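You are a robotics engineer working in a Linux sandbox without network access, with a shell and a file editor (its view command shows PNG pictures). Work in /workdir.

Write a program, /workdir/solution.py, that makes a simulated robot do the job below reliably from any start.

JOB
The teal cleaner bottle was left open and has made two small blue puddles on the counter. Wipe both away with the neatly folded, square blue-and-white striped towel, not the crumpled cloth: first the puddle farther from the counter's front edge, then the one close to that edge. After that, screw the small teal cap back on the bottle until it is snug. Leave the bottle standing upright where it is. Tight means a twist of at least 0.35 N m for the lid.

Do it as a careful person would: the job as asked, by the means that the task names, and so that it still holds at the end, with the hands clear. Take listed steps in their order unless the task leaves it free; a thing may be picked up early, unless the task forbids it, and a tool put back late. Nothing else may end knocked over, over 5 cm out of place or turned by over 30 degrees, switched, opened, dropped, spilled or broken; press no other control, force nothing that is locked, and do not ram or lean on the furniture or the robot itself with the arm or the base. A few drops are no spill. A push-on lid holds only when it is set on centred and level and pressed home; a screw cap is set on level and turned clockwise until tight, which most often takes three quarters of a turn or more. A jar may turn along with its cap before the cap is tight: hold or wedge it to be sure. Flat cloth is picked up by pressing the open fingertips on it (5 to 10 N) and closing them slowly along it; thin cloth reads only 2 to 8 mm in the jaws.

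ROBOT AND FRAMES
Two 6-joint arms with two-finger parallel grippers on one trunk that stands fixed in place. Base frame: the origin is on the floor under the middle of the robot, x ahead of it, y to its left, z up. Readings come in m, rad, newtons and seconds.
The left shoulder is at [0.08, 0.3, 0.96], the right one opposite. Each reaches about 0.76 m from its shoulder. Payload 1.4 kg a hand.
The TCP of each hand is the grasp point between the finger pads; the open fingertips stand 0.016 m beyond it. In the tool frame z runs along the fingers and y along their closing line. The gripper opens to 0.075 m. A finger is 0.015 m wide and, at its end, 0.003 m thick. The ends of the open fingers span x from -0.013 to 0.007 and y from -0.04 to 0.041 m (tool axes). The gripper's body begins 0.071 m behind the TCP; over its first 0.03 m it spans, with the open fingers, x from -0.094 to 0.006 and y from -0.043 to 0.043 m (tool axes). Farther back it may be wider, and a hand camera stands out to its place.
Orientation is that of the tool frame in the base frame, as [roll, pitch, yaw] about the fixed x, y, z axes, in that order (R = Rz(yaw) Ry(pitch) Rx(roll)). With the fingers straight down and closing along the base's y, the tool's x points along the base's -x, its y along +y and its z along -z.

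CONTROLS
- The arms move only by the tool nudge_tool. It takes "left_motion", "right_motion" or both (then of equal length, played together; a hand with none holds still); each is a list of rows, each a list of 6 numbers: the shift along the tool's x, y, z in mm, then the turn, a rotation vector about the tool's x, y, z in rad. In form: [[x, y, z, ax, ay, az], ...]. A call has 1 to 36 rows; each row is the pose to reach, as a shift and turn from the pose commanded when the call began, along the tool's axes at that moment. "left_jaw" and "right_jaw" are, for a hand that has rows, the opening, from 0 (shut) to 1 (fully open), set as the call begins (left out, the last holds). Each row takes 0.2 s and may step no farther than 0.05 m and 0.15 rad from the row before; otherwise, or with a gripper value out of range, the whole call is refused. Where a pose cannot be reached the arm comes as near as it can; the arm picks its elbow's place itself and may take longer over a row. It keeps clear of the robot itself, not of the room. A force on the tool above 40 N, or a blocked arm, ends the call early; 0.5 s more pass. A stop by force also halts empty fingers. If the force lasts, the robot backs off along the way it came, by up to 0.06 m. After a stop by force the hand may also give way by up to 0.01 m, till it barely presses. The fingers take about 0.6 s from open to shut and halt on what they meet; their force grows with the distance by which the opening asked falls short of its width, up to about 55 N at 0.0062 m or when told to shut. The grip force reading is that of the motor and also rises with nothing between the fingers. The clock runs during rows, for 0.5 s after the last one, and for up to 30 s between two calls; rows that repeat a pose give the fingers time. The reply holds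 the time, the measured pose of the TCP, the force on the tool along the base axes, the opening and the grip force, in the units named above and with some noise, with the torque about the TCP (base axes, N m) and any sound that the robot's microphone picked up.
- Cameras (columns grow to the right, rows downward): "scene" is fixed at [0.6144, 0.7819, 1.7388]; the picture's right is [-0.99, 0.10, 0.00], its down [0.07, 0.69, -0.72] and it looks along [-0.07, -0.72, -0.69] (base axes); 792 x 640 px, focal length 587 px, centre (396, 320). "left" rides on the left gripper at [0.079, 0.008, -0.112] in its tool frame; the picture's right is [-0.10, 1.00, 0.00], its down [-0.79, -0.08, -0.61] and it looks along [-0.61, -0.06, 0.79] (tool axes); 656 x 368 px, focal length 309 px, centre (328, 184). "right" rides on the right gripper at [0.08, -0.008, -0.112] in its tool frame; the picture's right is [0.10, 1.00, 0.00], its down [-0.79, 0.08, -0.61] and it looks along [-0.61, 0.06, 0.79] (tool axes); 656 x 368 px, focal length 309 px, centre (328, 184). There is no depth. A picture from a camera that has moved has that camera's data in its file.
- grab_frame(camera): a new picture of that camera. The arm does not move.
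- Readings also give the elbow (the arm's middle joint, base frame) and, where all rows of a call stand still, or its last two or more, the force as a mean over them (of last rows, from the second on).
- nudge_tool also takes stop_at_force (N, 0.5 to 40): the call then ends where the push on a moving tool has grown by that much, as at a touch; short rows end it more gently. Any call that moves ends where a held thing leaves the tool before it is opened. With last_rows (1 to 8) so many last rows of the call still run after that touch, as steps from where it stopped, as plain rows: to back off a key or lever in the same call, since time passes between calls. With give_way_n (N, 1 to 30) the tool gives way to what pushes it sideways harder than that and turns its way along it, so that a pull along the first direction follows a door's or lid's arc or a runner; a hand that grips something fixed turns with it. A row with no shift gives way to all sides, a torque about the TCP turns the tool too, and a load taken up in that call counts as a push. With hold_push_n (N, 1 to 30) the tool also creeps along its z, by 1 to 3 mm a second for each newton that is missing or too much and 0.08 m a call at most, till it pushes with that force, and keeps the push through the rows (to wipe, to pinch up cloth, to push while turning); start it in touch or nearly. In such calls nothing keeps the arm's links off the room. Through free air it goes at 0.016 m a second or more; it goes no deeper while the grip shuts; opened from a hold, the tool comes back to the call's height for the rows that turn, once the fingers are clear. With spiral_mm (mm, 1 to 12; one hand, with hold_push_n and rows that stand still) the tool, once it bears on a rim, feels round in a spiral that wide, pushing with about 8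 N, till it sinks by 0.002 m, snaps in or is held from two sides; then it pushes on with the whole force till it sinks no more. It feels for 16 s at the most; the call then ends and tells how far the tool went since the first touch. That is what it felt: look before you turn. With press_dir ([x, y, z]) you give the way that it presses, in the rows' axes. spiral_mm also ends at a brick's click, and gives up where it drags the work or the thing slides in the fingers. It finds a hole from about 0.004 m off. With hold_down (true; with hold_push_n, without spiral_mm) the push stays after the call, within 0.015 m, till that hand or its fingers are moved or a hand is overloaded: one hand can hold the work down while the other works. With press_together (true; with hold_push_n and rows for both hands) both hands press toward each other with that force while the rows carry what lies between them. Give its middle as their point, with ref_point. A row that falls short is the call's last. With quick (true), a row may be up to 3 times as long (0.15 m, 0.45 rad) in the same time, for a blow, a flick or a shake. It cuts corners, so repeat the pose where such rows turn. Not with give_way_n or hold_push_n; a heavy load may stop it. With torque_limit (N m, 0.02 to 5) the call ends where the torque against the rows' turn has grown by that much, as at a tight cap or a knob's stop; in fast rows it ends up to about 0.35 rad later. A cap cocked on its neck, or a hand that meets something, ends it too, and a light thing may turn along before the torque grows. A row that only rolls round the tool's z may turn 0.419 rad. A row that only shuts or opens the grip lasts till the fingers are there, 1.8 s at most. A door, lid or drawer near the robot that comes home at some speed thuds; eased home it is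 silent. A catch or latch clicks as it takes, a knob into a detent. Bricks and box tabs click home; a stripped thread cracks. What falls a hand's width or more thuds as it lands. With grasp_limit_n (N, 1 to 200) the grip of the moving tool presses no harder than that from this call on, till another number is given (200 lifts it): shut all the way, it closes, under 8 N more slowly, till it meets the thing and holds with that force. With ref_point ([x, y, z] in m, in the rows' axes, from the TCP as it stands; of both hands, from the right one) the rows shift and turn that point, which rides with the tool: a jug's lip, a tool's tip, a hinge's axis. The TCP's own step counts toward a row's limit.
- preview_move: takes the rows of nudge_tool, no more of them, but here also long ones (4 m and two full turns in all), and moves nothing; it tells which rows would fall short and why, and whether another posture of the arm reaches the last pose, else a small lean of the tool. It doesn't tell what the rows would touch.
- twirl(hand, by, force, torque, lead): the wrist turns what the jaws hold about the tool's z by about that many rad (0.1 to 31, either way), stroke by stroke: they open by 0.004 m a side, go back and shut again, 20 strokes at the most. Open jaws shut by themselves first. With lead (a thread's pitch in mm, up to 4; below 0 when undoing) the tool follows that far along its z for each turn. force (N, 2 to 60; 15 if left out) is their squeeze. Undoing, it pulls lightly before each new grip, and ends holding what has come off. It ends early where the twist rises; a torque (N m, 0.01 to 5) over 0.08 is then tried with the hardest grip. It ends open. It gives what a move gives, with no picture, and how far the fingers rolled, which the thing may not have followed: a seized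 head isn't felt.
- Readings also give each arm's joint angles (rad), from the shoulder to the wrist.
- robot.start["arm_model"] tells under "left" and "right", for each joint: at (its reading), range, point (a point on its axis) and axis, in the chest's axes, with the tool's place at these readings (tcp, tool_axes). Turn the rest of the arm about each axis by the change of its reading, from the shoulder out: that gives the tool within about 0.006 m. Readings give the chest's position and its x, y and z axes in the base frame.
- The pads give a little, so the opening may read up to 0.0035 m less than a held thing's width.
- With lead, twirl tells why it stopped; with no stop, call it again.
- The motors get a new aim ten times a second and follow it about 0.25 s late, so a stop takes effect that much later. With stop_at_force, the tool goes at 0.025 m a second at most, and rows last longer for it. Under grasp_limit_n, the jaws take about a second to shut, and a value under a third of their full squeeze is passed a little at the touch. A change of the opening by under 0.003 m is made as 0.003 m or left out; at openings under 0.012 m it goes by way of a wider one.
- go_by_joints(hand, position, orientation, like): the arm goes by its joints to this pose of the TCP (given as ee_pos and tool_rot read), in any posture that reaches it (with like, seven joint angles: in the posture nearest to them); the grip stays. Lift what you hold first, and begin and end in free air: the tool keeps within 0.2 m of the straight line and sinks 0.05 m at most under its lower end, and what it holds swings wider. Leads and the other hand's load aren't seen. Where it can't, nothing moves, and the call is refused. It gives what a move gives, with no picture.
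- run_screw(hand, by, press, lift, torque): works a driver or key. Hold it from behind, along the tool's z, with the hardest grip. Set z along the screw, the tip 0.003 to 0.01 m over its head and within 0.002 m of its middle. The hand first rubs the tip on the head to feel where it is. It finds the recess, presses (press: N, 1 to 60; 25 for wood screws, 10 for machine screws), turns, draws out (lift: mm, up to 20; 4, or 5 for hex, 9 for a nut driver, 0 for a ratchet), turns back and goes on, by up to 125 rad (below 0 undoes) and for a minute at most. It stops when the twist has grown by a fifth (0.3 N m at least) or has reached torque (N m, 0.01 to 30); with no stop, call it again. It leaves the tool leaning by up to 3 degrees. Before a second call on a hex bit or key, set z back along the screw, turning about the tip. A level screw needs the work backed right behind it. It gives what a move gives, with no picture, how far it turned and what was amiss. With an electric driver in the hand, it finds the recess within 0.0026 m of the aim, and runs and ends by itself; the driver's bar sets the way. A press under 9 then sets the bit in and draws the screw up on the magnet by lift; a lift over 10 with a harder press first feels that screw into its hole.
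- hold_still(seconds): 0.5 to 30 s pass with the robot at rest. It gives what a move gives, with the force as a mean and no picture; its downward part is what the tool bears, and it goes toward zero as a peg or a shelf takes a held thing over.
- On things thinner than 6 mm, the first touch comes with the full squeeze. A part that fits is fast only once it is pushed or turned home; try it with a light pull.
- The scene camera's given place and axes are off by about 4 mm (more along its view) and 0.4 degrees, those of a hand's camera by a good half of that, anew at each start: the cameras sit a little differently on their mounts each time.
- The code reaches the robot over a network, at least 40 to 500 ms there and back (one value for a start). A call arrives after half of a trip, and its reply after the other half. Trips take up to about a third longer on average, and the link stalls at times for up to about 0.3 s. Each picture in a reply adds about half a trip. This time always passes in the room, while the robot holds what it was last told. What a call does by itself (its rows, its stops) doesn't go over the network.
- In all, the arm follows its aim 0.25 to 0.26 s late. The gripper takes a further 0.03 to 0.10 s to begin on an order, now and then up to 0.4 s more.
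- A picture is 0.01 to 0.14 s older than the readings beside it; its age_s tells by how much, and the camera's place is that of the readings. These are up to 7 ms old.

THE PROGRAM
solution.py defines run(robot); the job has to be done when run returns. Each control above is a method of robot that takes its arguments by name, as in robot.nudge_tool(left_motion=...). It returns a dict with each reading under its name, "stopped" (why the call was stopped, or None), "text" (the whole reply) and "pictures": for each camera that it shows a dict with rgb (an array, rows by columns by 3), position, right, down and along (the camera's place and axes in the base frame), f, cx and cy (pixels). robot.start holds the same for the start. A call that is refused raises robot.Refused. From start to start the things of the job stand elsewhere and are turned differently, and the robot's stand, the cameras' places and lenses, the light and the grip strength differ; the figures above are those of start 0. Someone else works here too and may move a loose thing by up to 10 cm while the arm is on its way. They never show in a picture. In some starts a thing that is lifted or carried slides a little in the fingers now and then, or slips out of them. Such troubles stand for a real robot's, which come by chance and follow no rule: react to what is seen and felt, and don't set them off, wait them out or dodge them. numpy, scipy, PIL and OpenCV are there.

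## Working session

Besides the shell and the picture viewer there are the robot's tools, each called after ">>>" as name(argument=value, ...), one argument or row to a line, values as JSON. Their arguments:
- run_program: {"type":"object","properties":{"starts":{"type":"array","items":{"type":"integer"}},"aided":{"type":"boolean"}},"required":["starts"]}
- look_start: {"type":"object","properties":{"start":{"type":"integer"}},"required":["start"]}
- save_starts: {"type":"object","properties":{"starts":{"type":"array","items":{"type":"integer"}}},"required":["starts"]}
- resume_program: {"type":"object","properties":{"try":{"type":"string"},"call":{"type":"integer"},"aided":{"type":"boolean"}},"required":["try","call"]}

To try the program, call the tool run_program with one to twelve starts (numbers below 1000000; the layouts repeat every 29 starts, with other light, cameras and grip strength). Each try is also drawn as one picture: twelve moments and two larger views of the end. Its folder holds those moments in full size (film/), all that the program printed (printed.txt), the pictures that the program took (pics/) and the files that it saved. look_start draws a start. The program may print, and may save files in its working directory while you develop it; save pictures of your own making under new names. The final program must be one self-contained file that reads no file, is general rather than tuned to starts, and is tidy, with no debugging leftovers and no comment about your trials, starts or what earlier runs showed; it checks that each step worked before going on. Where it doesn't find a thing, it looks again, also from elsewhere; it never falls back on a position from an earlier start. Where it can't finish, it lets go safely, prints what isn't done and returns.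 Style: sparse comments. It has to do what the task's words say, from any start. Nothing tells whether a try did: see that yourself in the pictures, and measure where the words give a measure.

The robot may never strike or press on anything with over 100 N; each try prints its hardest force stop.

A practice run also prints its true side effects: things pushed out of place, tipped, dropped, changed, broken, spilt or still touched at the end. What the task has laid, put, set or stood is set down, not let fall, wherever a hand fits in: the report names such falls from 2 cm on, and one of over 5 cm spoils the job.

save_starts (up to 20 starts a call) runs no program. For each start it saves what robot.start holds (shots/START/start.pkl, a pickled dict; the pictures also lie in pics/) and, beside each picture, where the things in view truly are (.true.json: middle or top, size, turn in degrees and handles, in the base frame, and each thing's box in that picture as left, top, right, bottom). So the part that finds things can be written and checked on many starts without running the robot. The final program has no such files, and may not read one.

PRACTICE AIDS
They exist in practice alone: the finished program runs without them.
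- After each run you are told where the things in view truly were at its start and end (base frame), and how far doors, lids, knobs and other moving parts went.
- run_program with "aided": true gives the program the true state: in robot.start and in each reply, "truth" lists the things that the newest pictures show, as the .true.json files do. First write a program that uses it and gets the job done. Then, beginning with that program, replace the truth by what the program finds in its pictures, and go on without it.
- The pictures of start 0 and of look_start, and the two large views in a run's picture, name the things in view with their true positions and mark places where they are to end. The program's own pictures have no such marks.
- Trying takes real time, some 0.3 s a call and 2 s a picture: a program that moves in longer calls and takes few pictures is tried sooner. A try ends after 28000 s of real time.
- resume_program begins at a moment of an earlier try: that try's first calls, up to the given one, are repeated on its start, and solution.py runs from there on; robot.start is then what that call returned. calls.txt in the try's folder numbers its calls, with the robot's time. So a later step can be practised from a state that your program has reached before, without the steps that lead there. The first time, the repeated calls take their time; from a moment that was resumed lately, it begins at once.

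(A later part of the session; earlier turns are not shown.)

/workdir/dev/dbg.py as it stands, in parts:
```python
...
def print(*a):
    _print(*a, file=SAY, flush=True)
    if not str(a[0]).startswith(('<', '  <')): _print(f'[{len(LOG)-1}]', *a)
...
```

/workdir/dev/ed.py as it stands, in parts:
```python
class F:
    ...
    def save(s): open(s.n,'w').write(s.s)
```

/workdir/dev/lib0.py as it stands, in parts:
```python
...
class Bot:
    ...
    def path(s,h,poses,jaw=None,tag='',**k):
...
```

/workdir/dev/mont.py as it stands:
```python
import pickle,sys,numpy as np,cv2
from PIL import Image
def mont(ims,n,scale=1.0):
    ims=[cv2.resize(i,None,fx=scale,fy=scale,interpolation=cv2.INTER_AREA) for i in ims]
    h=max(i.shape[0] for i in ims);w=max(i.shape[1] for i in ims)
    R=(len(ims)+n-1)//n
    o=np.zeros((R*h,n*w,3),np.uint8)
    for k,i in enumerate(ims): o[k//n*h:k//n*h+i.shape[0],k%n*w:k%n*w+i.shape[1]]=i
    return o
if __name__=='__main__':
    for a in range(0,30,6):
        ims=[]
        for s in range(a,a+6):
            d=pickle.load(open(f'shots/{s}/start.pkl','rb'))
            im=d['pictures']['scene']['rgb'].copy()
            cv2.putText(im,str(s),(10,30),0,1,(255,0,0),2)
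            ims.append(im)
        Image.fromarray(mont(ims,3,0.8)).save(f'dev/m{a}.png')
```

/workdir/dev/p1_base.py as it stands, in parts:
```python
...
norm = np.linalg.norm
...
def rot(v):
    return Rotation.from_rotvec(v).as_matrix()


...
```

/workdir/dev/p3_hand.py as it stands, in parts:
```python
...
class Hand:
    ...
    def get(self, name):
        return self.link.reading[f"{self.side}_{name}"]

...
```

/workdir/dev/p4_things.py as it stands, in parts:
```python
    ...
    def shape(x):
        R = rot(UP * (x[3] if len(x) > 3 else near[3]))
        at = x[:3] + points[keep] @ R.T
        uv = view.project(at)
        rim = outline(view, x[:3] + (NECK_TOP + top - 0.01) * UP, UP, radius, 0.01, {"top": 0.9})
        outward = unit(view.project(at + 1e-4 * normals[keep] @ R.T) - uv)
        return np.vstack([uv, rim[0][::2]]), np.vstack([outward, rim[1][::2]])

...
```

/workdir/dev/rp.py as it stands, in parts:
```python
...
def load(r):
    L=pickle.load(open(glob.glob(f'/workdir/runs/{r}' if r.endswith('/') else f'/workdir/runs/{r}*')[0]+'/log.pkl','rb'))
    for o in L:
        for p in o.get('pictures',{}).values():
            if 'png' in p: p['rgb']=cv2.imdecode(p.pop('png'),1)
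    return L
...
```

```bash
cd /workdir/dev; cat > /tmp/t.py <<'EOF'
import sys; sys.path.insert(0,'/workdir/dev')
from rp import *
def cmds(L,side='right'):
    sent=None;prev=None
    for i,o in enumerate(L):
        if side+'_ee_pos' not in o: continue
        P=(np.array(o[side+'_ee_pos']),Rotation.from_euler('xyz',o[side+'_tool_rot']).as_matrix())
        if i==0: sent=prev=P;continue
        n,k=o['call']
        if n=='go_by_joints' and k['hand']==side: sent=(np.array(k['position']),Rotation.from_euler('xyz',k['orientation']).as_matrix())
        if n=='nudge_tool' and side+'_motion' in k:
            old=sent
            r=np.array(k[side+'_motion'][-1]);sent=(sent[0]+sent[1]@r[:3]/1e3,sent[1]@rot(r[3:]))
            yield i,o,sent[0]-P[0],norm(old[0]-prev[0]),norm(P[0]-prev[0]),norm(sent[0]-old[0]),len(k[side+'_motion'])
            if o['stopped']: sent=P
        prev=P
np.set_printoptions(precision=1,suppress=True)
rows=[]
for r in sorted(glob.glob('/workdir/runs/04[12]_*')+glob.glob('/workdir/runs/030_*')):
    L=pickle.load(open(r+'/log.pkl','rb'))
    for i,o,d,lag0,moved,cm,n in cmds(L):
        if norm(d)>0.036 or o['stopped']: rows.append((r[-13:],i,n,round(lag0*1e3),round(norm(d)*1e3),round(moved*1e3),round(cm*1e3),np.array(o['right_joint angles']).round(2).tolist(),(o['stopped'] or '')[30:55]))
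print('run i rows lag0 lag1 moved cmdmoved')
for r in rows:
    if r[-1] or r[5]<7 and r[4]>40: print(*r)
EOF
python3 /tmp/t.py
```

```text
run i rows lag0 lag1 moved cmdmoved
030_start2918 122 3 36 42 1 6 [-0.07, 0.33, 0.0, 1.41, -0.03, 0.76, -0.14] 
030_start2918 124 3 42 47 3 6 [-0.01, 0.25, 0.0, 1.52, -0.08, 0.99, -0.12] 
030_start2918 126 3 47 50 3 5 [0.05, 0.2, 0.0, 1.57, -0.09, 1.21, -0.09] 
030_start2918 128 3 50 51 3 3 [0.13, 0.17, 0.0, 1.61, -0.11, 1.44, -0.07] 
030_start2918 130 3 51 52 4 3 [0.2, 0.16, 0.0, 1.63, -0.11, 1.7, -0.05] 
030_start2918 134 3 49 41 6 5 [0.35, 0.19, 0.0, 1.57, -0.08, 2.17, 0.0] 
030_start2918 236 3 39 45 5 8 [0.35, 0.2, 0.0, 1.59, -0.09, 2.18, 0.0] 
030_start2918 238 3 45 49 6 7 [0.28, 0.16, 0.0, 1.63, -0.11, 1.94, -0.02] 
030_start2918 240 3 49 51 4 5 [0.2, 0.15, 0.0, 1.65, -0.12, 1.7, -0.04] 
030_start2918 242 3 51 51 1 4 [0.13, 0.15, 0.0, 1.65, -0.12, 1.47, -0.06] 
030_start2918 244 3 51 43 6 5 [0.06, 0.17, 0.0, 1.61, -0.11, 1.23, -0.09] 
030_start2920 202 3 37 41 2 6 [0.34, 0.06, 0.0, 1.73, -0.12, 2.25, 0.09] 
030_start2920 203 3 41 42 5 6 [0.34, 0.06, 0.0, 1.72, -0.14, 2.25, 0.09] 
030_start2924 224 3 37 41 2 6 [0.41, 0.32, 0.0, 1.42, 0.04, 2.34, 0.12] 
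030_start2924 225 3 41 45 2 6 [0.42, 0.32, 0.0, 1.42, 0.04, 2.34, 0.12] 
030_start2924 226 3 45 47 4 6 [0.42, 0.32, 0.0, 1.41, 0.02, 2.35, 0.11] 
030_start2926 106 3 39 42 3 5 [0.39, 0.57, 0.0, 1.04, 0.08, 2.54, 0.1] 
030_start2926 112 3 50 53 6 8 [0.3, 0.32, 0.0, 1.42, -0.12, 1.99, 0.01] 
030_start2926 114 3 53 55 6 7 [0.26, 0.27, 0.0, 1.48, -0.13, 1.79, -0.01] 
030_start2926 116 3 55 56 6 6 [0.21, 0.25, 0.0, 1.52, -0.15, 1.59, -0.03] 
030_start2926 219 3 37 44 1 7 [0.28, 0.2, 0.0, 1.58, -0.14, 1.81, -0.0] 
030_start2926 220 3 44 50 1 7 [0.29, 0.2, 0.0, 1.58, -0.14, 1.81, -0.0] 
030_start2926 221 3 50 55 3 7 [0.29, 0.2, 0.0, 1.57, -0.15, 1.81, -0.0] 
030_start2926 222 3 55 58 4 7 [0.29, 0.2, 0.0, 1.57, -0.16, 1.81, -0.01] 
030_start2927 122 3 40 43 2 6 [-0.12, 0.51, 0.0, 1.13, 0.07, 0.69, -0.12] 
030_start2927 124 3 43 48 4 9 [-0.07, 0.41, 0.0, 1.29, -0.02, 0.9, -0.08] 
030_start2927 136 3 47 4 42 11 [0.37, 0.23, 0.0, 1.45, -0.13, 2.31, 0.07]  the held thing left the 
030_start2927 260 3 56 53 5 7 [0.1, 0.23, 0.0, 1.53, -0.13, 1.48, 0.0] 
030_start2928 197 3 52 58 5 6 [0.51, 0.57, 0.0, 1.08, 0.04, 1.96, 0.03] 
030_start2928 199 3 58 61 4 5 [0.45, 0.55, 0.0, 1.11, 0.02, 1.74, 0.01] 
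030_start2928 201 3 61 62 3 4 [0.4, 0.55, 0.0, 1.11, 0.02, 1.53, -0.01] 
030_start2935 121 3 40 47 0 8 [0.07, 0.57, 0.0, 1.05, 0.1, 1.28, -0.06] 
030_start2935 122 3 47 52 3 8 [0.07, 0.57, 0.0, 1.05, 0.08, 1.28, -0.06] 
030_start2935 233 3 52 6 53 12 [0.29, 0.4, 0.0, 1.26, -0.12, 1.9, -0.0]  the held thing left the 
/041_start100 210 3 34 41 1 7 [0.3, 0.24, 0.0, 1.53, -0.05, 1.82, -0.0] 
/041_start100 211 3 41 48 0 7 [0.3, 0.24, 0.0, 1.53, -0.04, 1.82, -0.0] 
/041_start100 212 3 48 54 1 7 [0.3, 0.24, 0.0, 1.53, -0.05, 1.82, -0.0] 
/041_start100 213 3 54 58 4 7 [0.3, 0.24, 0.0, 1.53, -0.06, 1.82, -0.0] 
s/041_start12 204 3 35 41 0 7 [0.03, -0.0, 0.0, 1.81, -0.18, 1.25, 0.03] 
s/041_start12 205 3 41 47 1 7 [0.03, -0.0, 0.0, 1.81, -0.18, 1.25, 0.03] 
s/041_start12 206 3 47 52 2 7 [0.03, -0.0, 0.0, 1.81, -0.19, 1.25, 0.03] 
s/041_start12 207 3 52 53 6 7 [0.03, -0.01, 0.0, 1.8, -0.2, 1.25, 0.03] 
/041_start128 209 3 36 42 1 7 [0.15, 0.0, 0.0, 1.8, -0.18, 1.54, 0.06] 
/041_start128 210 3 42 49 1 7 [0.15, 0.0, 0.0, 1.8, -0.18, 1.54, 0.06] 
/041_start128 211 3 49 56 1 7 [0.15, 0.0, 0.0, 1.8, -0.18, 1.54, 0.06] 
/041_start128 212 3 56 58 5 7 [0.15, 0.0, 0.0, 1.8, -0.2, 1.54, 0.06] 
/041_start157 203 3 36 42 1 7 [0.22, -0.0, 0.0, 1.81, -0.18, 1.83, 0.08] 
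/041_start157 204 3 42 48 1 7 [0.22, -0.0, 0.0, 1.81, -0.18, 1.83, 0.08] 
/041_start157 205 3 48 54 2 7 [0.22, -0.0, 0.0, 1.81, -0.18, 1.83, 0.08] 
/041_start157 206 3 54 55 6 7 [0.22, -0.0, 0.0, 1.81, -0.2, 1.83, 0.08] 
/041_start157 208 3 55 6 53 16 [0.14, 0.0, 0.0, 1.74, -0.29, 1.67, 0.07]  the held thing left the 
/041_start157 226 3 39 46 1 7 [0.13, 0.02, 0.0, 1.78, -0.17, 1.55, 0.06] 
/041_start157 227 3 46 52 1 7 [0.13, 0.02, 0.0, 1.78, -0.17, 1.55, 0.06] 
/041_start157 228 3 52 55 4 7 [0.13, 0.02, 0.0, 1.78, -0.19, 1.55, 0.06] 
/041_start171 129 3 38 46 3 7 [-0.01, 0.39, 0.0, 1.33, -0.06, 0.86, -0.1] 
/041_start171 131 3 46 53 5 9 [0.05, 0.32, 0.0, 1.44, -0.12, 1.09, -0.08] 
/041_start171 135 3 55 57 3 4 [0.19, 0.24, 0.0, 1.53, -0.16, 1.56, -0.03] 
/041_start171 137 3 57 56 5 4 [0.26, 0.24, 0.0, 1.53, -0.16, 1.78, -0.01] 
/041_start171 143 3 37 2 29 9 [0.44, 0.36, 0.0, 1.3, -0.09, 2.46, 0.09]  the held thing left the 
/041_start171 251 3 43 48 5 9 [0.36, 0.27, 0.0, 1.5, -0.14, 2.14, 0.03] 
/041_start171 255 3 56 58 6 7 [0.22, 0.24, 0.0, 1.54, -0.18, 1.67, -0.01] 
/041_start171 259 3 51 45 5 9 [0.08, 0.29, 0.0, 1.47, -0.15, 1.21, -0.06] 
/041_start173 207 3 40 45 3 7 [0.27, 0.63, 0.0, 0.96, 0.13, 1.11, -0.06] 
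/041_start173 208 3 45 51 1 7 [0.27, 0.63, 0.0, 0.96, 0.13, 1.11, -0.06] 
/041_start173 209 3 51 53 6 7 [0.27, 0.63, 0.0, 0.95, 0.12, 1.11, -0.06] 
/041_start217 112 3 38 45 0 7 [-0.01, -0.16, 0.0, 1.95, -0.15, 1.47, -0.03] 
/041_start217 113 3 45 51 1 7 [-0.01, -0.16, 0.0, 1.94, -0.15, 1.47, -0.03] 
/041_start217 114 3 51 52 6 7 [-0.01, -0.16, 0.0, 1.94, -0.17, 1.47, -0.03] 
/041_start217 220 3 40 43 4 5 [0.17, -0.15, 0.0, 1.93, -0.18, 1.94, 0.01] 
/041_start217 222 3 43 41 5 3 [0.08, -0.17, 0.0, 1.94, -0.17, 1.69, -0.01] 
/041_start217 224 3 41 42 4 4 [-0.01, -0.17, 0.0, 1.95, -0.17, 1.44, -0.04] 
/041_start217 226 3 42 41 4 5 [-0.1, -0.14, 0.0, 1.93, -0.16, 1.19, -0.06] 
/041_start242 141 11 9 42 1 51 [0.32, 0.43, 0.0, 1.3, -0.07, 1.37, -0.05] 
/041_start242 207 3 35 41 1 7 [0.2, 0.5, 0.0, 1.15, 0.05, 0.92, -0.11] 
/041_start242 208 3 41 44 4 7 [0.2, 0.49, 0.0, 1.15, 0.03, 0.92, -0.11] 
/041_start251 251 3 37 42 4 8 [0.46, -0.08, 0.0, 1.84, -0.19, 2.17, 0.06] 
/041_start251 253 3 42 45 5 6 [0.38, -0.12, 0.0, 1.87, -0.2, 1.94, 0.03] 
/041_start251 255 3 45 58 12 4 [0.28, -0.13, 0.0, 1.9, -0.18, 1.68, 0.01]  the arm was blocked; the
/041_start251 292 3 36 44 5 5 [0.27, -0.11, 0.0, 1.89, -0.19, 1.68, 0.01]  the arm was blocked; the
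/041_start251 330 3 38 48 9 3 [0.27, -0.11, 0.0, 1.89, -0.19, 1.68, 0.01]  the arm was blocked; the
/041_start251 366 3 38 48 10 3 [0.22, -0.11, 0.0, 1.89, -0.2, 1.55, -0.0]  the arm was blocked; the
/041_start251 388 3 38 48 3 7 [0.24, -0.14, 0.0, 1.91, -0.18, 1.57, -0.01]  the arm was blocked; the
/041_start251 389 4 0 55 1 55 [0.24, -0.13, 0.0, 1.91, -0.19, 1.57, -0.01]  the arm was blocked; the
/041_start251 390 4 0 62 1 62 [0.24, -0.13, 0.0, 1.92, -0.19, 1.57, -0.01]  the arm was blocked; the
/041_start251 391 5 0 70 0 69 [0.24, -0.13, 0.0, 1.92, -0.2, 1.58, -0.01]  the arm was blocked; the
/041_start251 392 5 0 76 1 76 [0.24, -0.13, 0.0, 1.91, -0.19, 1.57, -0.01]  the arm was blocked; the
/041_start251 393 5 0 64 18 83 [0.24, -0.15, 0.0, 1.91, -0.23, 1.57, -0.01]  the arm was blocked; the
/041_start251 395 4 0 54 8 62 [0.15, -0.14, 0.0, 1.89, -0.25, 1.32, -0.01]  the arm was blocked; the
/041_start251 412 5 42 42 1 0 [0.23, -0.13, 0.0, 1.94, -0.25, 1.58, -0.01] 
/041_start270 128 3 35 41 1 7 [0.08, 0.62, 0.0, 0.97, 0.11, 0.99, 0.0] 
/041_start270 129 3 41 45 3 7 [0.08, 0.62, 0.0, 0.97, 0.09, 0.99, 0.0] 
/041_start270 253 3 48 56 4 9 [0.39, 0.47, 0.0, 1.22, -0.02, 2.08, 0.11] 
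/041_start270 257 3 60 62 6 5 [0.26, 0.44, 0.0, 1.27, -0.07, 1.59, 0.06] 
/042_start171 132 3 38 41 2 5 [-0.06, 0.55, 0.0, 1.07, 0.08, 0.57, -0.16] 
/042_start171 134 3 41 47 2 7 [-0.03, 0.46, 0.0, 1.23, -0.02, 0.76, -0.12] 
/042_start171 136 3 47 51 4 7 [0.02, 0.37, 0.0, 1.36, -0.09, 0.98, -0.09] 
/042_start171 138 3 51 54 5 6 [0.08, 0.3, 0.0, 1.44, -0.12, 1.2, -0.06] 
/042_start171 140 3 54 56 3 4 [0.15, 0.27, 0.0, 1.49, -0.14, 1.44, -0.04] 
/042_start171 142 3 56 55 3 3 [0.22, 0.26, 0.0, 1.5, -0.14, 1.66, -0.02] 
/042_start171 144 3 55 52 6 5 [0.29, 0.27, 0.0, 1.5, -0.14, 1.9, 0.0] 
/042_start171 248 3 39 42 4 6 [-0.02, 0.33, 0.0, 1.4, -0.06, 0.75, -0.12] 
/042_start217 113 3 38 44 0 7 [0.0, -0.18, 0.0, 1.96, -0.15, 1.53, -0.03] 
/042_start217 114 3 44 49 2 7 [0.0, -0.18, 0.0, 1.96, -0.16, 1.53, -0.03] 
/042_start217 115 3 49 53 3 7 [0.0, -0.18, 0.0, 1.96, -0.16, 1.53, -0.03] 
/042_start217 234 3 35 42 1 7 [0.13, -0.15, 0.0, 1.94, -0.16, 1.76, -0.01] 
/042_start217 235 3 42 48 1 7 [0.13, -0.15, 0.0, 1.93, -0.16, 1.76, -0.01] 
/042_start217 236 3 48 52 3 7 [0.13, -0.15, 0.0, 1.93, -0.17, 1.76, -0.01] 
/042_start217 237 3 52 52 6 7 [0.13, -0.15, 0.0, 1.93, -0.19, 1.76, -0.01] 
/042_start270 123 3 39 45 1 6 [0.39, 0.81, 0.0, 0.65, 0.26, 2.41, 0.16] 
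/042_start270 222 3 36 41 1 6 [0.09, 0.5, 0.0, 1.17, 0.04, 0.78, -0.03] 
/042_start270 223 3 41 46 2 6 [0.09, 0.5, 0.0, 1.17, 0.03, 0.78, -0.03] 
/042_start270 224 3 46 50 2 6 [0.09, 0.5, 0.0, 1.17, 0.02, 0.78, -0.03] 
042_start3001 119 3 35 42 1 7 [-0.02, -0.17, 0.0, 1.95, -0.16, 1.52, -0.03] 
042_start3001 120 3 42 48 1 7 [-0.02, -0.17, 0.0, 1.95, -0.16, 1.51, -0.03] 
042_start3001 121 3 48 53 2 7 [-0.02, -0.17, 0.0, 1.95, -0.17, 1.51, -0.03] 
042_start3001 122 3 53 55 5 7 [-0.02, -0.17, 0.0, 1.94, -0.18, 1.51, -0.03] 
042_start3001 233 3 37 43 0 7 [0.11, -0.17, 0.0, 1.96, -0.16, 1.67, -0.02] 
042_start3001 234 3 43 49 1 7 [0.11, -0.17, 0.0, 1.95, -0.16, 1.67, -0.02] 
042_start3001 235 3 49 52 4 7 [0.11, -0.17, 0.0, 1.95, -0.17, 1.67, -0.02] 
042_start3049 124 3 38 43 5 9 [-0.13, 0.3, 0.0, 1.44, -0.05, 0.81, -0.1] 
042_start3049 239 3 35 41 1 6 [0.01, 0.04, 0.0, 1.76, -0.12, 1.14, -0.05] 
042_start3049 240 3 41 44 4 6 [0.01, 0.04, 0.0, 1.76, -0.13, 1.14, -0.05] 
042_start3049 241 3 44 47 3 7 [0.01, 0.04, 0.0, 1.76, -0.14, 1.14, -0.05] 
042_start3064 205 3 39 44 2 6 [-0.04, -0.06, 0.0, 1.85, -0.19, 1.01, -0.07] 
042_start3064 206 3 44 46 4 6 [-0.04, -0.06, 0.0, 1.84, -0.2, 1.01, -0.07] 
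042_start3064 208 3 46 54 17 16 [-0.0, -0.06, 0.0, 1.84, -0.18, 1.03, -0.07]  the arm was blocked; the
042_start3064 233 3 37 47 3 7 [0.15, -0.14, 0.0, 1.93, -0.2, 1.53, -0.02]  the arm was blocked; the
042_start3064 234 4 0 54 1 54 [0.15, -0.14, 0.0, 1.93, -0.2, 1.53, -0.02]  the arm was blocked; the
042_start3064 235 4 0 61 1 61 [0.15, -0.14, 0.0, 1.93, -0.2, 1.53, -0.02]  the arm was blocked; the
042_start3064 236 4 0 68 1 68 [0.15, -0.14, 0.0, 1.93, -0.21, 1.52, -0.02]  the arm was blocked; the
042_start3064 237 5 0 74 2 75 [0.15, -0.14, 0.0, 1.92, -0.2, 1.53, -0.02]  the arm was blocked; the
042_start3064 238 5 0 72 8 80 [0.15, -0.15, 0.0, 1.92, -0.21, 1.53, -0.02]  the arm was blocked; the
042_start3064 247 2 17 2 1 17 [0.22, -0.1, 0.0, 1.91, -0.25, 1.64, -0.02]  the arm was blocked; the
042_start3080 118 3 35 42 0 7 [0.3, 0.8, 0.0, 0.68, 0.25, 2.28, 0.04] 
042_start3080 119 3 42 48 0 7 [0.3, 0.8, 0.0, 0.67, 0.25, 2.28, 0.04] 
042_start3080 120 3 48 53 2 7 [0.3, 0.8, 0.0, 0.67, 0.25, 2.28, 0.04] 
042_start3080 121 3 53 57 3 7 [0.3, 0.8, 0.0, 0.67, 0.24, 2.28, 0.04] 
042_start3095 244 3 35 41 0 7 [0.2, -0.03, 0.0, 1.85, -0.15, 1.87, 0.07] 
042_start3095 245 3 41 46 2 7 [0.2, -0.03, 0.0, 1.84, -0.15, 1.87, 0.07] 
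042_start3095 246 3 46 52 1 7 [0.2, -0.03, 0.0, 1.84, -0.15, 1.87, 0.07] 
042_start3095 247 3 52 53 6 7 [0.2, -0.03, 0.0, 1.84, -0.18, 1.87, 0.07] 
042_start3110 179 3 47 5 39 13 [0.19, -0.11, 0.0, 1.87, -0.27, 2.01, 0.09]  the held thing left the 
042_start3110 198 3 36 42 0 7 [0.02, -0.11, 0.0, 1.92, -0.19, 1.54, 0.04] 
042_start3110 199 3 42 48 1 7 [0.02, -0.11, 0.0, 1.91, -0.19, 1.54, 0.04] 
042_start3110 200 3 48 55 1 7 [0.02, -0.11, 0.0, 1.91, -0.19, 1.54, 0.04] 
042_start3110 201 3 55 59 3 7 [0.02, -0.11, 0.0, 1.91, -0.2, 1.54, 0.04] 
042_start3110 291 3 36 42 0 6 [0.26, -0.04, 0.0, 1.86, -0.17, 2.21, 0.11] 
042_start3110 292 3 42 45 2 6 [0.26, -0.04, 0.0, 1.85, -0.18, 2.21, 0.11] 
042_start3110 293 3 45 48 3 6 [0.26, -0.04, 0.0, 1.85, -0.18, 2.21, 0.11] 
```

```bash
cd /workdir/dev; ls ../runs/042_start3064/film; grep -n "TEXT" ../runs/042_start3064/say.txt | head; cat > /tmp/t.py <<'EOF'
import sys; sys.path.insert(0,'/workdir/dev')
from rp import *
L=load('042_start3064')
for i in (207,208,232,233,238,240,241,242,247):
    o=L[i]
    print(i,o['call'][0],o.get('time'),o.get('stopped'),[o.get('right_'+k) for k in('ee_pos','ft_force','ft_torque','elbow','joint angles')])
print(L[208]['text'][-900:])
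ims=[L[i]['pictures']['right']['rgb'] for i in (207,239,241) if 'right' in L[i].get('pictures',{})]
sc=[L[i]['pictures']['scene']['rgb'] for i in range(240,250) if 'scene' in L[i].get('pictures',{})]
print(len(ims),len(sc))
H=max(i.shape[0] for i in ims+sc)
a=np.vstack([cv2.resize(i,(480,270)) for i in ims]);b=cv2.resize(sc[0],(int(sc[0].shape[1]*len(a)/sc[0].shape[0]),len(a)))
Image.fromarray(np.hstack([a,b])).save('v.png')
EOF
python3 /tmp/t.py
```

```text
00_0s.png
01_10s.png
02_45s.png
03_84s.png
04_114s.png
05_157s.png
06_210s.png
07_280s.png
08_331s.png
09_383s.png
10_422s.png
11_444s.png
207 grab_frame None None [None, None, None, None, None]
208 nudge_tool 330.4 stopped in row 3 (right hand): the arm was blocked; the commanded pose is now the measured one [[0.5342, -0.2187, 1.1778], [-0.5, -0.7, -1.3], [-0.02, 0.02, 0.01], [0.065, -0.3, 1.224], [-0.003, -0.056, 0.0, 1.843, -0.18, 1.031, -0.068]]
232 nudge_tool 366.2 None [[0.5277, -0.2216, 1.1824], [-3.1, -0.3, -6.3], [0.02, -0.13, 0.0], [0.0421, -0.3031, 1.221], [0.154, -0.145, 0.0, 1.93, -0.211, 1.531, -0.021]]
233 nudge_tool 367.9 stopped in row 3 (right hand): the arm was blocked; the commanded pose is now the measured one [[0.5278, -0.2219, 1.1795], [0.1, 1.0, -0.8], [-0.01, 0.05, 0.05], [0.043, -0.3031, 1.2209], [0.154, -0.143, 0.0, 1.93, -0.202, 1.531, -0.021]]
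238 nudge_tool 377.7 stopped in row 5 (right hand): the arm was blocked; the commanded pose is now the measured one [[0.527, -0.2231, 1.1891], [0.1, -0.1, -0.3], [0.05, -0.12, 0.01], [0.041, -0.303, 1.221], [0.15, -0.15, 0.0, 1.922, -0.211, 1.527, -0.019]]
240 nudge_tool 379.4 None [[0.5276, -0.2068, 1.2453], [-6.1, -2.9, -9.6], [-0.03, 0.05, 0.06], [0.042, -0.304, 1.221], [0.216, -0.147, 0.0, 1.871, -0.346, 1.623, -0.021]]
241 grab_frame None None [None, None, None, None, None]
242 nudge_tool 383.3 None [[0.5376, -0.2045, 1.1801], [-4.3, -2.1, -5.0], [-0.02, -0.09, 0.03], [0.0541, -0.3011, 1.2231], [0.222, -0.098, 0.0, 1.909, -0.248, 1.639, -0.016]]
247 nudge_tool 391.6 stopped in row 2 (right hand): the arm was blocked; the commanded pose is now the measured one [[0.5372, -0.2046, 1.1791], [-0.1, 0.0, -0.1], [0.02, 0.01, 0.08], [0.0541, -0.3009, 1.223], [0.223, -0.098, 0.0, 1.911, -0.248, 1.642, -0.016]]
time: 330.4
left_ee_pos: [0.2269, 0.2892, 1.0216]
left_tool_rot: [-3.079, 0.115, -3.103]
left_ft_force: [-0.9, -0.6, -0.6]
left_ft_torque: [0.0, -0.04, -0.02]
left_grip_width: 0.0748
left_gripper_force: 0.1
left_joint angles: [-0.002, -0.323, 0.0, 1.915, 1.431, 1.513, 0.035]
left_elbow: [-0.0038, 0.3, 1.21]
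right_ee_pos: [0.5342, -0.2187, 1.1778]
right_tool_rot: [-2.122, 1.512, -1.585]
right_ft_force: [-0.5, -0.7, -1.3]
right_ft_torque: [-0.02, 0.02, 0.01]
right_grip_width: 0.0382
right_gripper_force: 40.1
right_joint angles: [-0.003, -0.056, 0.0, 1.843, -0.18, 1.031, -0.068]
right_elbow: [0.065, -0.3, 1.224]
right joints allow a turn about the tool's z of: [2.094, -1.92]
chest position: [0.0, 0.0002, 0.9599]
chest axes: [[1.0, 0.0, 0.0], [0.0, 1.0, 0.0], [0.0, 0.0, 1.0]]
stops so far: 1
stopped in row 3 (right hand): the arm was blocked; the commanded pose is now the measured one
3 1
```

View /workdir/dev/v.png

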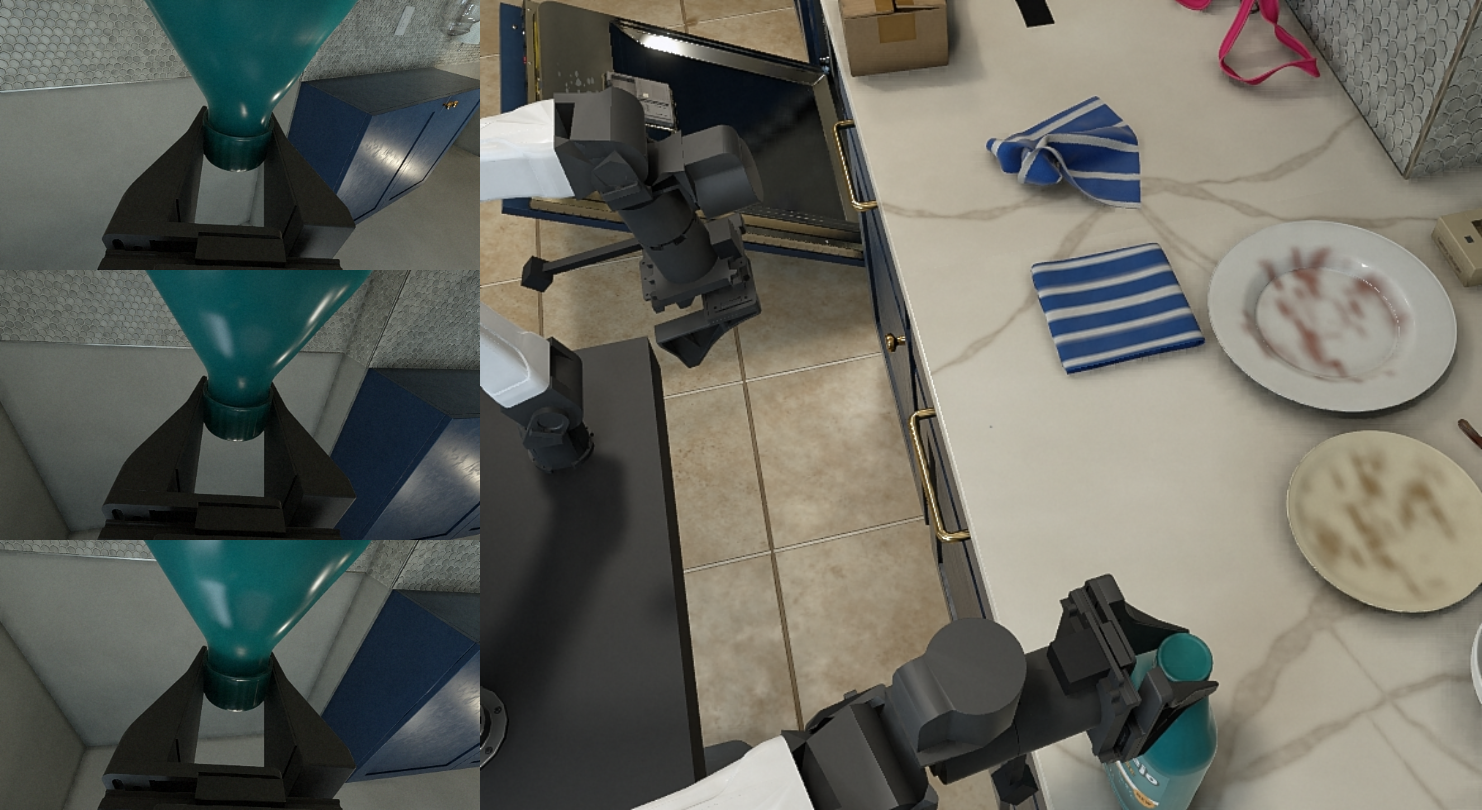

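```bash
cd /workdir/dev; sed -n 194,209p ../runs/042_start3064/calls.txt; cat > ../solution.py <<'EOF'
import numpy as np
from scipy.spatial.transform import Rotation
np.set_printoptions(precision=4,suppress=True,linewidth=200)
def run(robot):
    o=robot.hold_still(seconds=0.5)
    R=Rotation.from_euler('xyz',o['right_tool_rot']).as_matrix()
    def show(tag,o):
        t=[x for x in o.get('truth',[]) if x['name']=='cleaner bottle']
        print(tag,np.array(o['right_ee_pos']),o['right_ft_force'],o['right_ft_torque'],o['right_joint angles'],o['right_grip_width'],o['stopped'],t and t[0]['centre'])
    show('0',o)
    for k in range(14):
        d=R.T@[0,0,5.0]
        o=robot.nudge_tool(right_motion=[list(d*f)+[0,0,0] for f in(.33,.66,1)])
        show(5*k+5,o)
        if o['stopped']: break
    print(o['text'])
    o=robot.hold_still(seconds=1);show('still',o)
EOF
```

```text
194 311.7 s nudge_tool
195 314.3 s nudge_tool
196 314.4 s grab_frame
197 317.9 s nudge_tool
198 318.0 s grab_frame
199 321.3 s nudge_tool
200 321.6 s grab_frame
201 322.8 s nudge_tool
202 324.0 s nudge_tool
203 325.1 s nudge_tool
204 326.3 s nudge_tool
205 327.5 s nudge_tool
206 328.6 s nudge_tool
207 328.7 s grab_frame
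208 330.4 s nudge_tool
209 331.4 s nudge_tool
```

>>> resume_program(
  try="042_start3064",
  call=199,
  aided=true,
)

```text
start 3064: the program ran to its end; ended at 340 s after 16 calls; force stops 0; side effects: floor cleaner was pushed out of place; floor cleaner/cap is still touched; picture: runs/043_start3064/film.png
truly, at the start (base frame, m): folded tea towel middle [0.68, 0.3, 0.922], turned -90.0 degrees; cleaner bottle middle [0.55, -0.199, 1.038], turned -82.0 degrees; lid middle [0.55, -0.08, 0.926], turned -90.0 degrees; utensil drawer middle [0.688, 0.228, 0.727], slid to 0.0 (shut 0.0, open 0.42); towel drawer middle [0.687, -0.44, 0.725], slid to 0.0 (shut 0.0, open 0.42); dish cloth middle [0.702, 0.532, 0.927], its own corners [[0.622, 0.569, 0.915], [0.635, 0.51, 0.916], [0.769, 0.43, 0.915], [0.778, 0.639, 0.915]], 53% lying open
truly, at the end (base frame, m): folded tea towel middle [0.689, 0.292, 0.922], turned -90.0 degrees; cleaner bottle middle [0.536, -0.232, 1.074], turned -83.0 degrees; lid middle [0.548, -0.233, 1.188], turned 56.0 degrees; cereal bowl middle [0.91, -0.235, 0.948], turned -90.0 degrees
truly, parts that move: utensil drawer slides from 0 (shut) to 420 (open) mm: 0 at the start, 0 to 0 on the way, 0 at the end; towel drawer slides from 0 (shut) to 420 (open) mm: 0 at the start, 0 to 0 on the way, 0 at the end
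358 -0.2361  1.1789] [0.6, 0.9, -1.1] [-0.05, -0.21, -0.09] [-0.044, -0.047, 0.0, 1.796, -0.103, 1.016, -0.079] 0.0382 None [0.54, -0.231, 1.039]
30 [ 0.5351 -0.2356  1.1789] [-7.2, 0.4, -6.6] [-0.03, -0.25, -0.07] [-0.044, -0.044, 0.0, 1.775, -0.065, 1.016, -0.079] 0.0382 None [0.537, -0.231, 1.04]
35 [ 0.535  -0.2358  1.1793] [-0.2, 0.7, -2.7] [-0.06, -0.23, -0.05] [-0.044, -0.04, 0.0, 1.761, -0.044, 1.016, -0.079] 0.0382 None [0.535, -0.231, 1.04]
40 [ 0.5353 -0.2342  1.1824] [-7.4, -0.1, -11.1] [-0.02, -0.28, 0.02] [-0.04, -0.033, 0.0, 1.735, -0.012, 1.016, -0.079] 0.0382 None [0.534, -0.231, 1.043]
45 [ 0.5357 -0.2356  1.1873] [-4.1, -0.3, -8.2] [-0.07, -0.18, -0.06] [-0.044, -0.03, 0.0, 1.712, 0.007, 1.014, -0.079] 0.0382 None [0.535, -0.231, 1.048]
50 [ 0.5361 -0.2358  1.1926] [-0.5, 0.4, -4.9] [-0.07, -0.16, -0.08] [-0.044, -0.026, 0.0, 1.689, 0.026, 1.014, -0.079] 0.0382 None [0.535, -0.231, 1.053]
55 [ 0.5357 -0.2341  1.1985] [-4.9, -0.1, -6.8] [-0.07, -0.17, 0.01] [-0.04, -0.024, 0.0, 1.665, 0.045, 1.016, -0.079] 0.0382 None [0.535, -0.231, 1.059]
60 [ 0.5356 -0.2355  1.2028] [-5.7, 1.1, -8.0] [-0.02, -0.21, -0.06] [-0.044, -0.023, 0.0, 1.642, 0.066, 1.014, -0.079] 0.0382 None [0.535, -0.231, 1.064]
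65 [ 0.5358 -0.2355  1.2079] [-7.3, 0.6, -10.0] [-0.09, -0.26, -0.03] [-0.044, -0.017, 0.0, 1.616, 0.089, 1.014, -0.079] 0.0382 None [0.535, -0.231, 1.069]
70 [ 0.5371 -0.2352  1.2127] [-1.8, 0.7, -5.5] [-0.05, -0.17, -0.06] [-0.042, -0.009, 0.0, 1.588, 0.108, 1.014, -0.079] 0.0382 None [0.536, -0.232, 1.073]
time: 338.8
left_ee_pos: [0.2265, 0.2892, 1.0213]
left_tool_rot: [-3.079, 0.112, -3.103]
left_ft_force: [1.5, -0.6, 1.3]
left_ft_torque: [0.06, -0.08, 0.07]
left_grip_width: 0.0748
left_gripper_force: 0.1
left_joint angles: [-0.003, -0.323, 0.0, 1.916, 1.433, 1.511, 0.035]
left_elbow: [-0.004, 0.3001, 1.2099]
right_ee_pos: [0.5371, -0.2352, 1.2127]
right_tool_rot: [-2.979, 1.47, -2.461]
right_ft_force: [-1.8, 0.7, -5.5]
right_ft_torque: [-0.05, -0.17, -0.06]
right_grip_width: 0.0382
right_gripper_force: 40.1
right_joint angles: [-0.042, -0.009, 0.0, 1.588, 0.108, 1.014, -0.079]
right_elbow: [0.0779, -0.3011, 1.2239]
right joints allow a turn about the tool's z of: [2.094, -1.92]
chest position: [0.0001, 0.0002, 0.9599]
chest axes: [[1.0, 0.0, -0.0001], [0.0, 1.0, 0.0], [0.0001, 0.0, 1.0]]
still [ 0.5371 -0.2349  1.2128] [-2.6, -0.5, -6.9] [-0.06, -0.17, -0.03] [-0.042, -0.007, 0.0, 1.588, 0.108, 1.014, -0.079] 0.0382 None [0.536, -0.232, 1.074]
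```

```bash
cd /workdir/dev; cat > /tmp/t2.py <<'EOF'
exec(open('/tmp/t3.py').read())
import re
for r in sorted(glob.glob('/workdir/runs/04[12]_*')+glob.glob('/workdir/runs/030_*'),key=lambda r:int(r.split('start')[1])%29):
    L=pickle.load(open(r+'/log.pkl','rb'))
    c=[(norm(d)*1e3,i) for i,o,d,lag0,moved,cm,n in cmds(L) if not o['stopped'] and d[2]>0.015]
    say=open(r+'/say.txt').read()
    m=re.search(r'<(\d+)> left grip',say);i=int(m.group(1));o=L[i]
    R=Rotation.from_euler('xyz',o['right_tool_rot']).as_matrix()
    off=re.findall(r'towel .*?\[([^\[\]]*)\] \| W',say)
    print(r[-13:],int(r.split('start')[1])%29,'read z',round((o['right_ee_pos'][2]-1.154)*1e3),'pitch',round(np.degrees(np.arcsin(-R[2,2])),1),'maxlag',c and round(max(c)[0]),'blocked' in say,'left offs',off[0] if off else '')
EOF
sed -n '1,/^np.set_print/p' /tmp/t.py > /dev/null; cat > /tmp/t3.py <<'EOF'
import sys; sys.path.insert(0,'/workdir/dev')
from rp import *
def cmds(L,side='right'):
    sent=None;prev=None
    for i,o in enumerate(L):
        if side+'_ee_pos' not in o: continue
        P=(np.array(o[side+'_ee_pos']),Rotation.from_euler('xyz',o[side+'_tool_rot']).as_matrix())
        if i==0: sent=prev=P;continue
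        n,k=o['call']
        if n=='go_by_joints' and k['hand']==side: sent=(np.array(k['position']),Rotation.from_euler('xyz',k['orientation']).as_matrix())
        if n=='nudge_tool' and side+'_motion' in k:
            old=sent
            r=np.array(k[side+'_motion'][-1]);sent=(sent[0]+sent[1]@r[:3]/1e3,sent[1]@rot(r[3:]))
            yield i,o,sent[0]-P[0],norm(old[0]-prev[0]),norm(P[0]-prev[0]),norm(sent[0]-old[0]),len(k[side+'_motion'])
            if o['stopped']: sent=P
        prev=P
EOF
python3 /tmp/t2.py
```

```text
042_start3016 0 read z 5 pitch 4.5 maxlag [] False left offs  0.1008 -0.0313 -0.0313 -1.2226  0.7412 -0.9891
030_start2929 0 read z 6 pitch 4.2 maxlag [] False left offs  0.138  -0.0275 -0.0275 -1.0757  0.5312 -1.3448
s/030_start87 0 read z 1 pitch 4.4 maxlag [] False left offs  0.136  -0.0289 -0.0289 -1.1299  0.7799 -1.3766
041_start2902 2 read z 6 pitch 4.2 maxlag [] False left offs  0.1563  0.0211  0.0211  0.8256  1.2286 -0.7487Traceback (most recent call last):
  File "/tmp/t2.py", line 7, in <module>
    m=re.search(r'<(\d+)> left grip',say);i=int(m.group(1));o=L[i]
                                                ^^^^^^^
AttributeError: 'NoneType' object has no attribute 'group'
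```

```bash
cd /workdir/dev; sed -i "s/say);i=int(m.group(1));o=L\[i\]/say)\n    if not m: continue\n    i=int(m.group(1));o=L[i]/" /tmp/t2.py; python3 /tmp/t2.py
```

```text
042_start3016 0 read z 5 pitch 4.5 maxlag [] False left offs  0.1008 -0.0313 -0.0313 -1.2226  0.7412 -0.9891
030_start2929 0 read z 6 pitch 4.2 maxlag [] False left offs  0.138  -0.0275 -0.0275 -1.0757  0.5312 -1.3448
s/030_start87 0 read z 1 pitch 4.4 maxlag [] False left offs  0.136  -0.0289 -0.0289 -1.1299  0.7799 -1.3766
041_start2902 2 read z 6 pitch 4.2 maxlag [] False left offs  0.1563  0.0211  0.0211  0.8256  1.2286 -0.7487
042_start3049 4 read z 0 pitch 5.1 maxlag 51 False left offs  0.0964  0.0355  0.0355  1.3883 -0.6369  1.3308
/041_start266 5 read z 19 pitch 2.3 maxlag [] False left offs  0.0648  0.0217  0.0217  0.8488 -0.3837  1.8593
042_start3080 6 read z -3 pitch 5.7 maxlag 57 False left offs  0.0861 -0.0382 -0.0382 -1.4903 -0.0339  1.8196
030_start2935 6 read z -4 pitch 5.7 maxlag 62 False left offs  0.1141 -0.0454 -0.0454 -1.7738 -0.3923  2.0292
042_start3110 7 read z 5 pitch 3.7 maxlag 59 False left offs  0.1557 -0.0174 -0.0174 -0.6787 -0.4124  0.3946
030_start1979 7 read z 10 pitch 3.8 maxlag 50 False left offs  0.0668 -0.0123 -0.0123 -0.4804 -0.1658  0.6889
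/041_start270 9 read z 4 pitch 4.8 maxlag 62 False left offs 0.013  0.0453 0.0453 1.769  0.8006 4.5403
/042_start270 9 read z -3 pitch 5.4 maxlag 61 False left offs 0.0724 0.0455 0.0455 1.7774 0.6461 4.5642
/041_start242 10 read z 11 pitch 4.4 maxlag 44 False left offs  0.0591 -0.0038 -0.0038 -0.148   1.1808  2.656 
/041_start157 12 read z 10 pitch 3.4 maxlag 55 False left offs  0.0988 -0.0367 -0.0367 -1.4322  0.0436  0.6534
s/041_start12 12 read z 11 pitch 3.4 maxlag 53 False left offs  0.1656 -0.0348 -0.0348 -1.3603  0.0466  0.5869
/041_start128 12 read z 11 pitch 3.4 maxlag 58 False left offs  0.1153 -0.04   -0.04   -1.5606  0.0457  0.7528
/041_start100 13 read z -2 pitch 5.9 maxlag 58 False left offs  0.098   0.0553  0.0553  2.1603  0.6831 -0.5969
/042_start217 14 read z 11 pitch 3.5 maxlag 53 False left offs  0.058  -0.0212 -0.0212 -0.8267 -0.5286  0.3129
/041_start217 14 read z 7 pitch 3.9 maxlag 52 False left offs  0.0819 -0.0188 -0.0188 -0.736  -0.5832  0.377 
042_start3001 14 read z 10 pitch 3.7 maxlag 55 False left offs  0.1026 -0.0181 -0.0181 -0.7054 -1.0732  0.8785
042_start3031 15 read z 1 pitch 5.6 maxlag [] False left offs  0.0211  0.0923  0.0923  3.6058 -2.6982  1.1045
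030_start2918 18 read z -6 pitch 5.8 maxlag 52 False left offs  0.0732 -0.0154 -0.0154 -0.6002 -1.6818 -0.3746
/041_start251 19 read z 22 pitch 2.2 maxlag 45 True left offs  0.1838 -0.1159 -0.1159 -4.5283  2.7826 -1.9343
042_start3064 19 read z 20 pitch 2.3 maxlag 46 True left offs  0.1509 -0.1122 -0.1122 -4.3838  3.0109 -2.0753
/042_start251 19 read z 19 pitch 2.6 maxlag 35 False left offs  0.1544 -0.1106 -0.1106 -4.3188  2.9278 -1.8594
030_start2920 20 read z 3 pitch 4.0 maxlag 49 False left offs  0.0343 -0.0167 -0.0167 -0.6514 -1.1164  3.1683
042_start3095 21 read z -1 pitch 5.2 maxlag 53 False left offs  0.119  -0.0296 -0.0296 -1.1566 -2.0327  0.4144
030_start2921 21 read z 0 pitch 5.3 maxlag 53 False left offs  0.1043 -0.038  -0.038  -1.483  -2.1373  0.7366
030_start2924 24 read z -10 pitch 7.5 maxlag 54 False left offs  0.145   0.017   0.017   0.6644  0.5059 -2.4651
/042_start171 26 read z 5 pitch 3.7 maxlag 56 False left offs 0.1199 0.0205 0.0205 0.802  0.4583 0.5887
/041_start171 26 read z 6 pitch 3.7 maxlag 58 False left offs 0.1579 0.0171 0.0171 0.6666 0.3622 0.6214
030_start2926 26 read z 8 pitch 3.5 maxlag 58 False left offs 0.1296 0.0221 0.0221 0.8618 0.2487 0.3399
030_start2927 27 read z 4 pitch 5.2 maxlag 56 False left offs  0.0887  0.0134  0.0134  0.5242 -0.7728  3.8205
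/041_start173 28 read z -2 pitch 6.0 maxlag 53 False left offs  0.1522  0.0664  0.0664  2.594  -2.4645  0.8474
030_start2928 28 read z -8 pitch 7.0 maxlag 62 False left offs  0.1689  0.0831  0.0831  3.2469 -2.2568  0.3049
```

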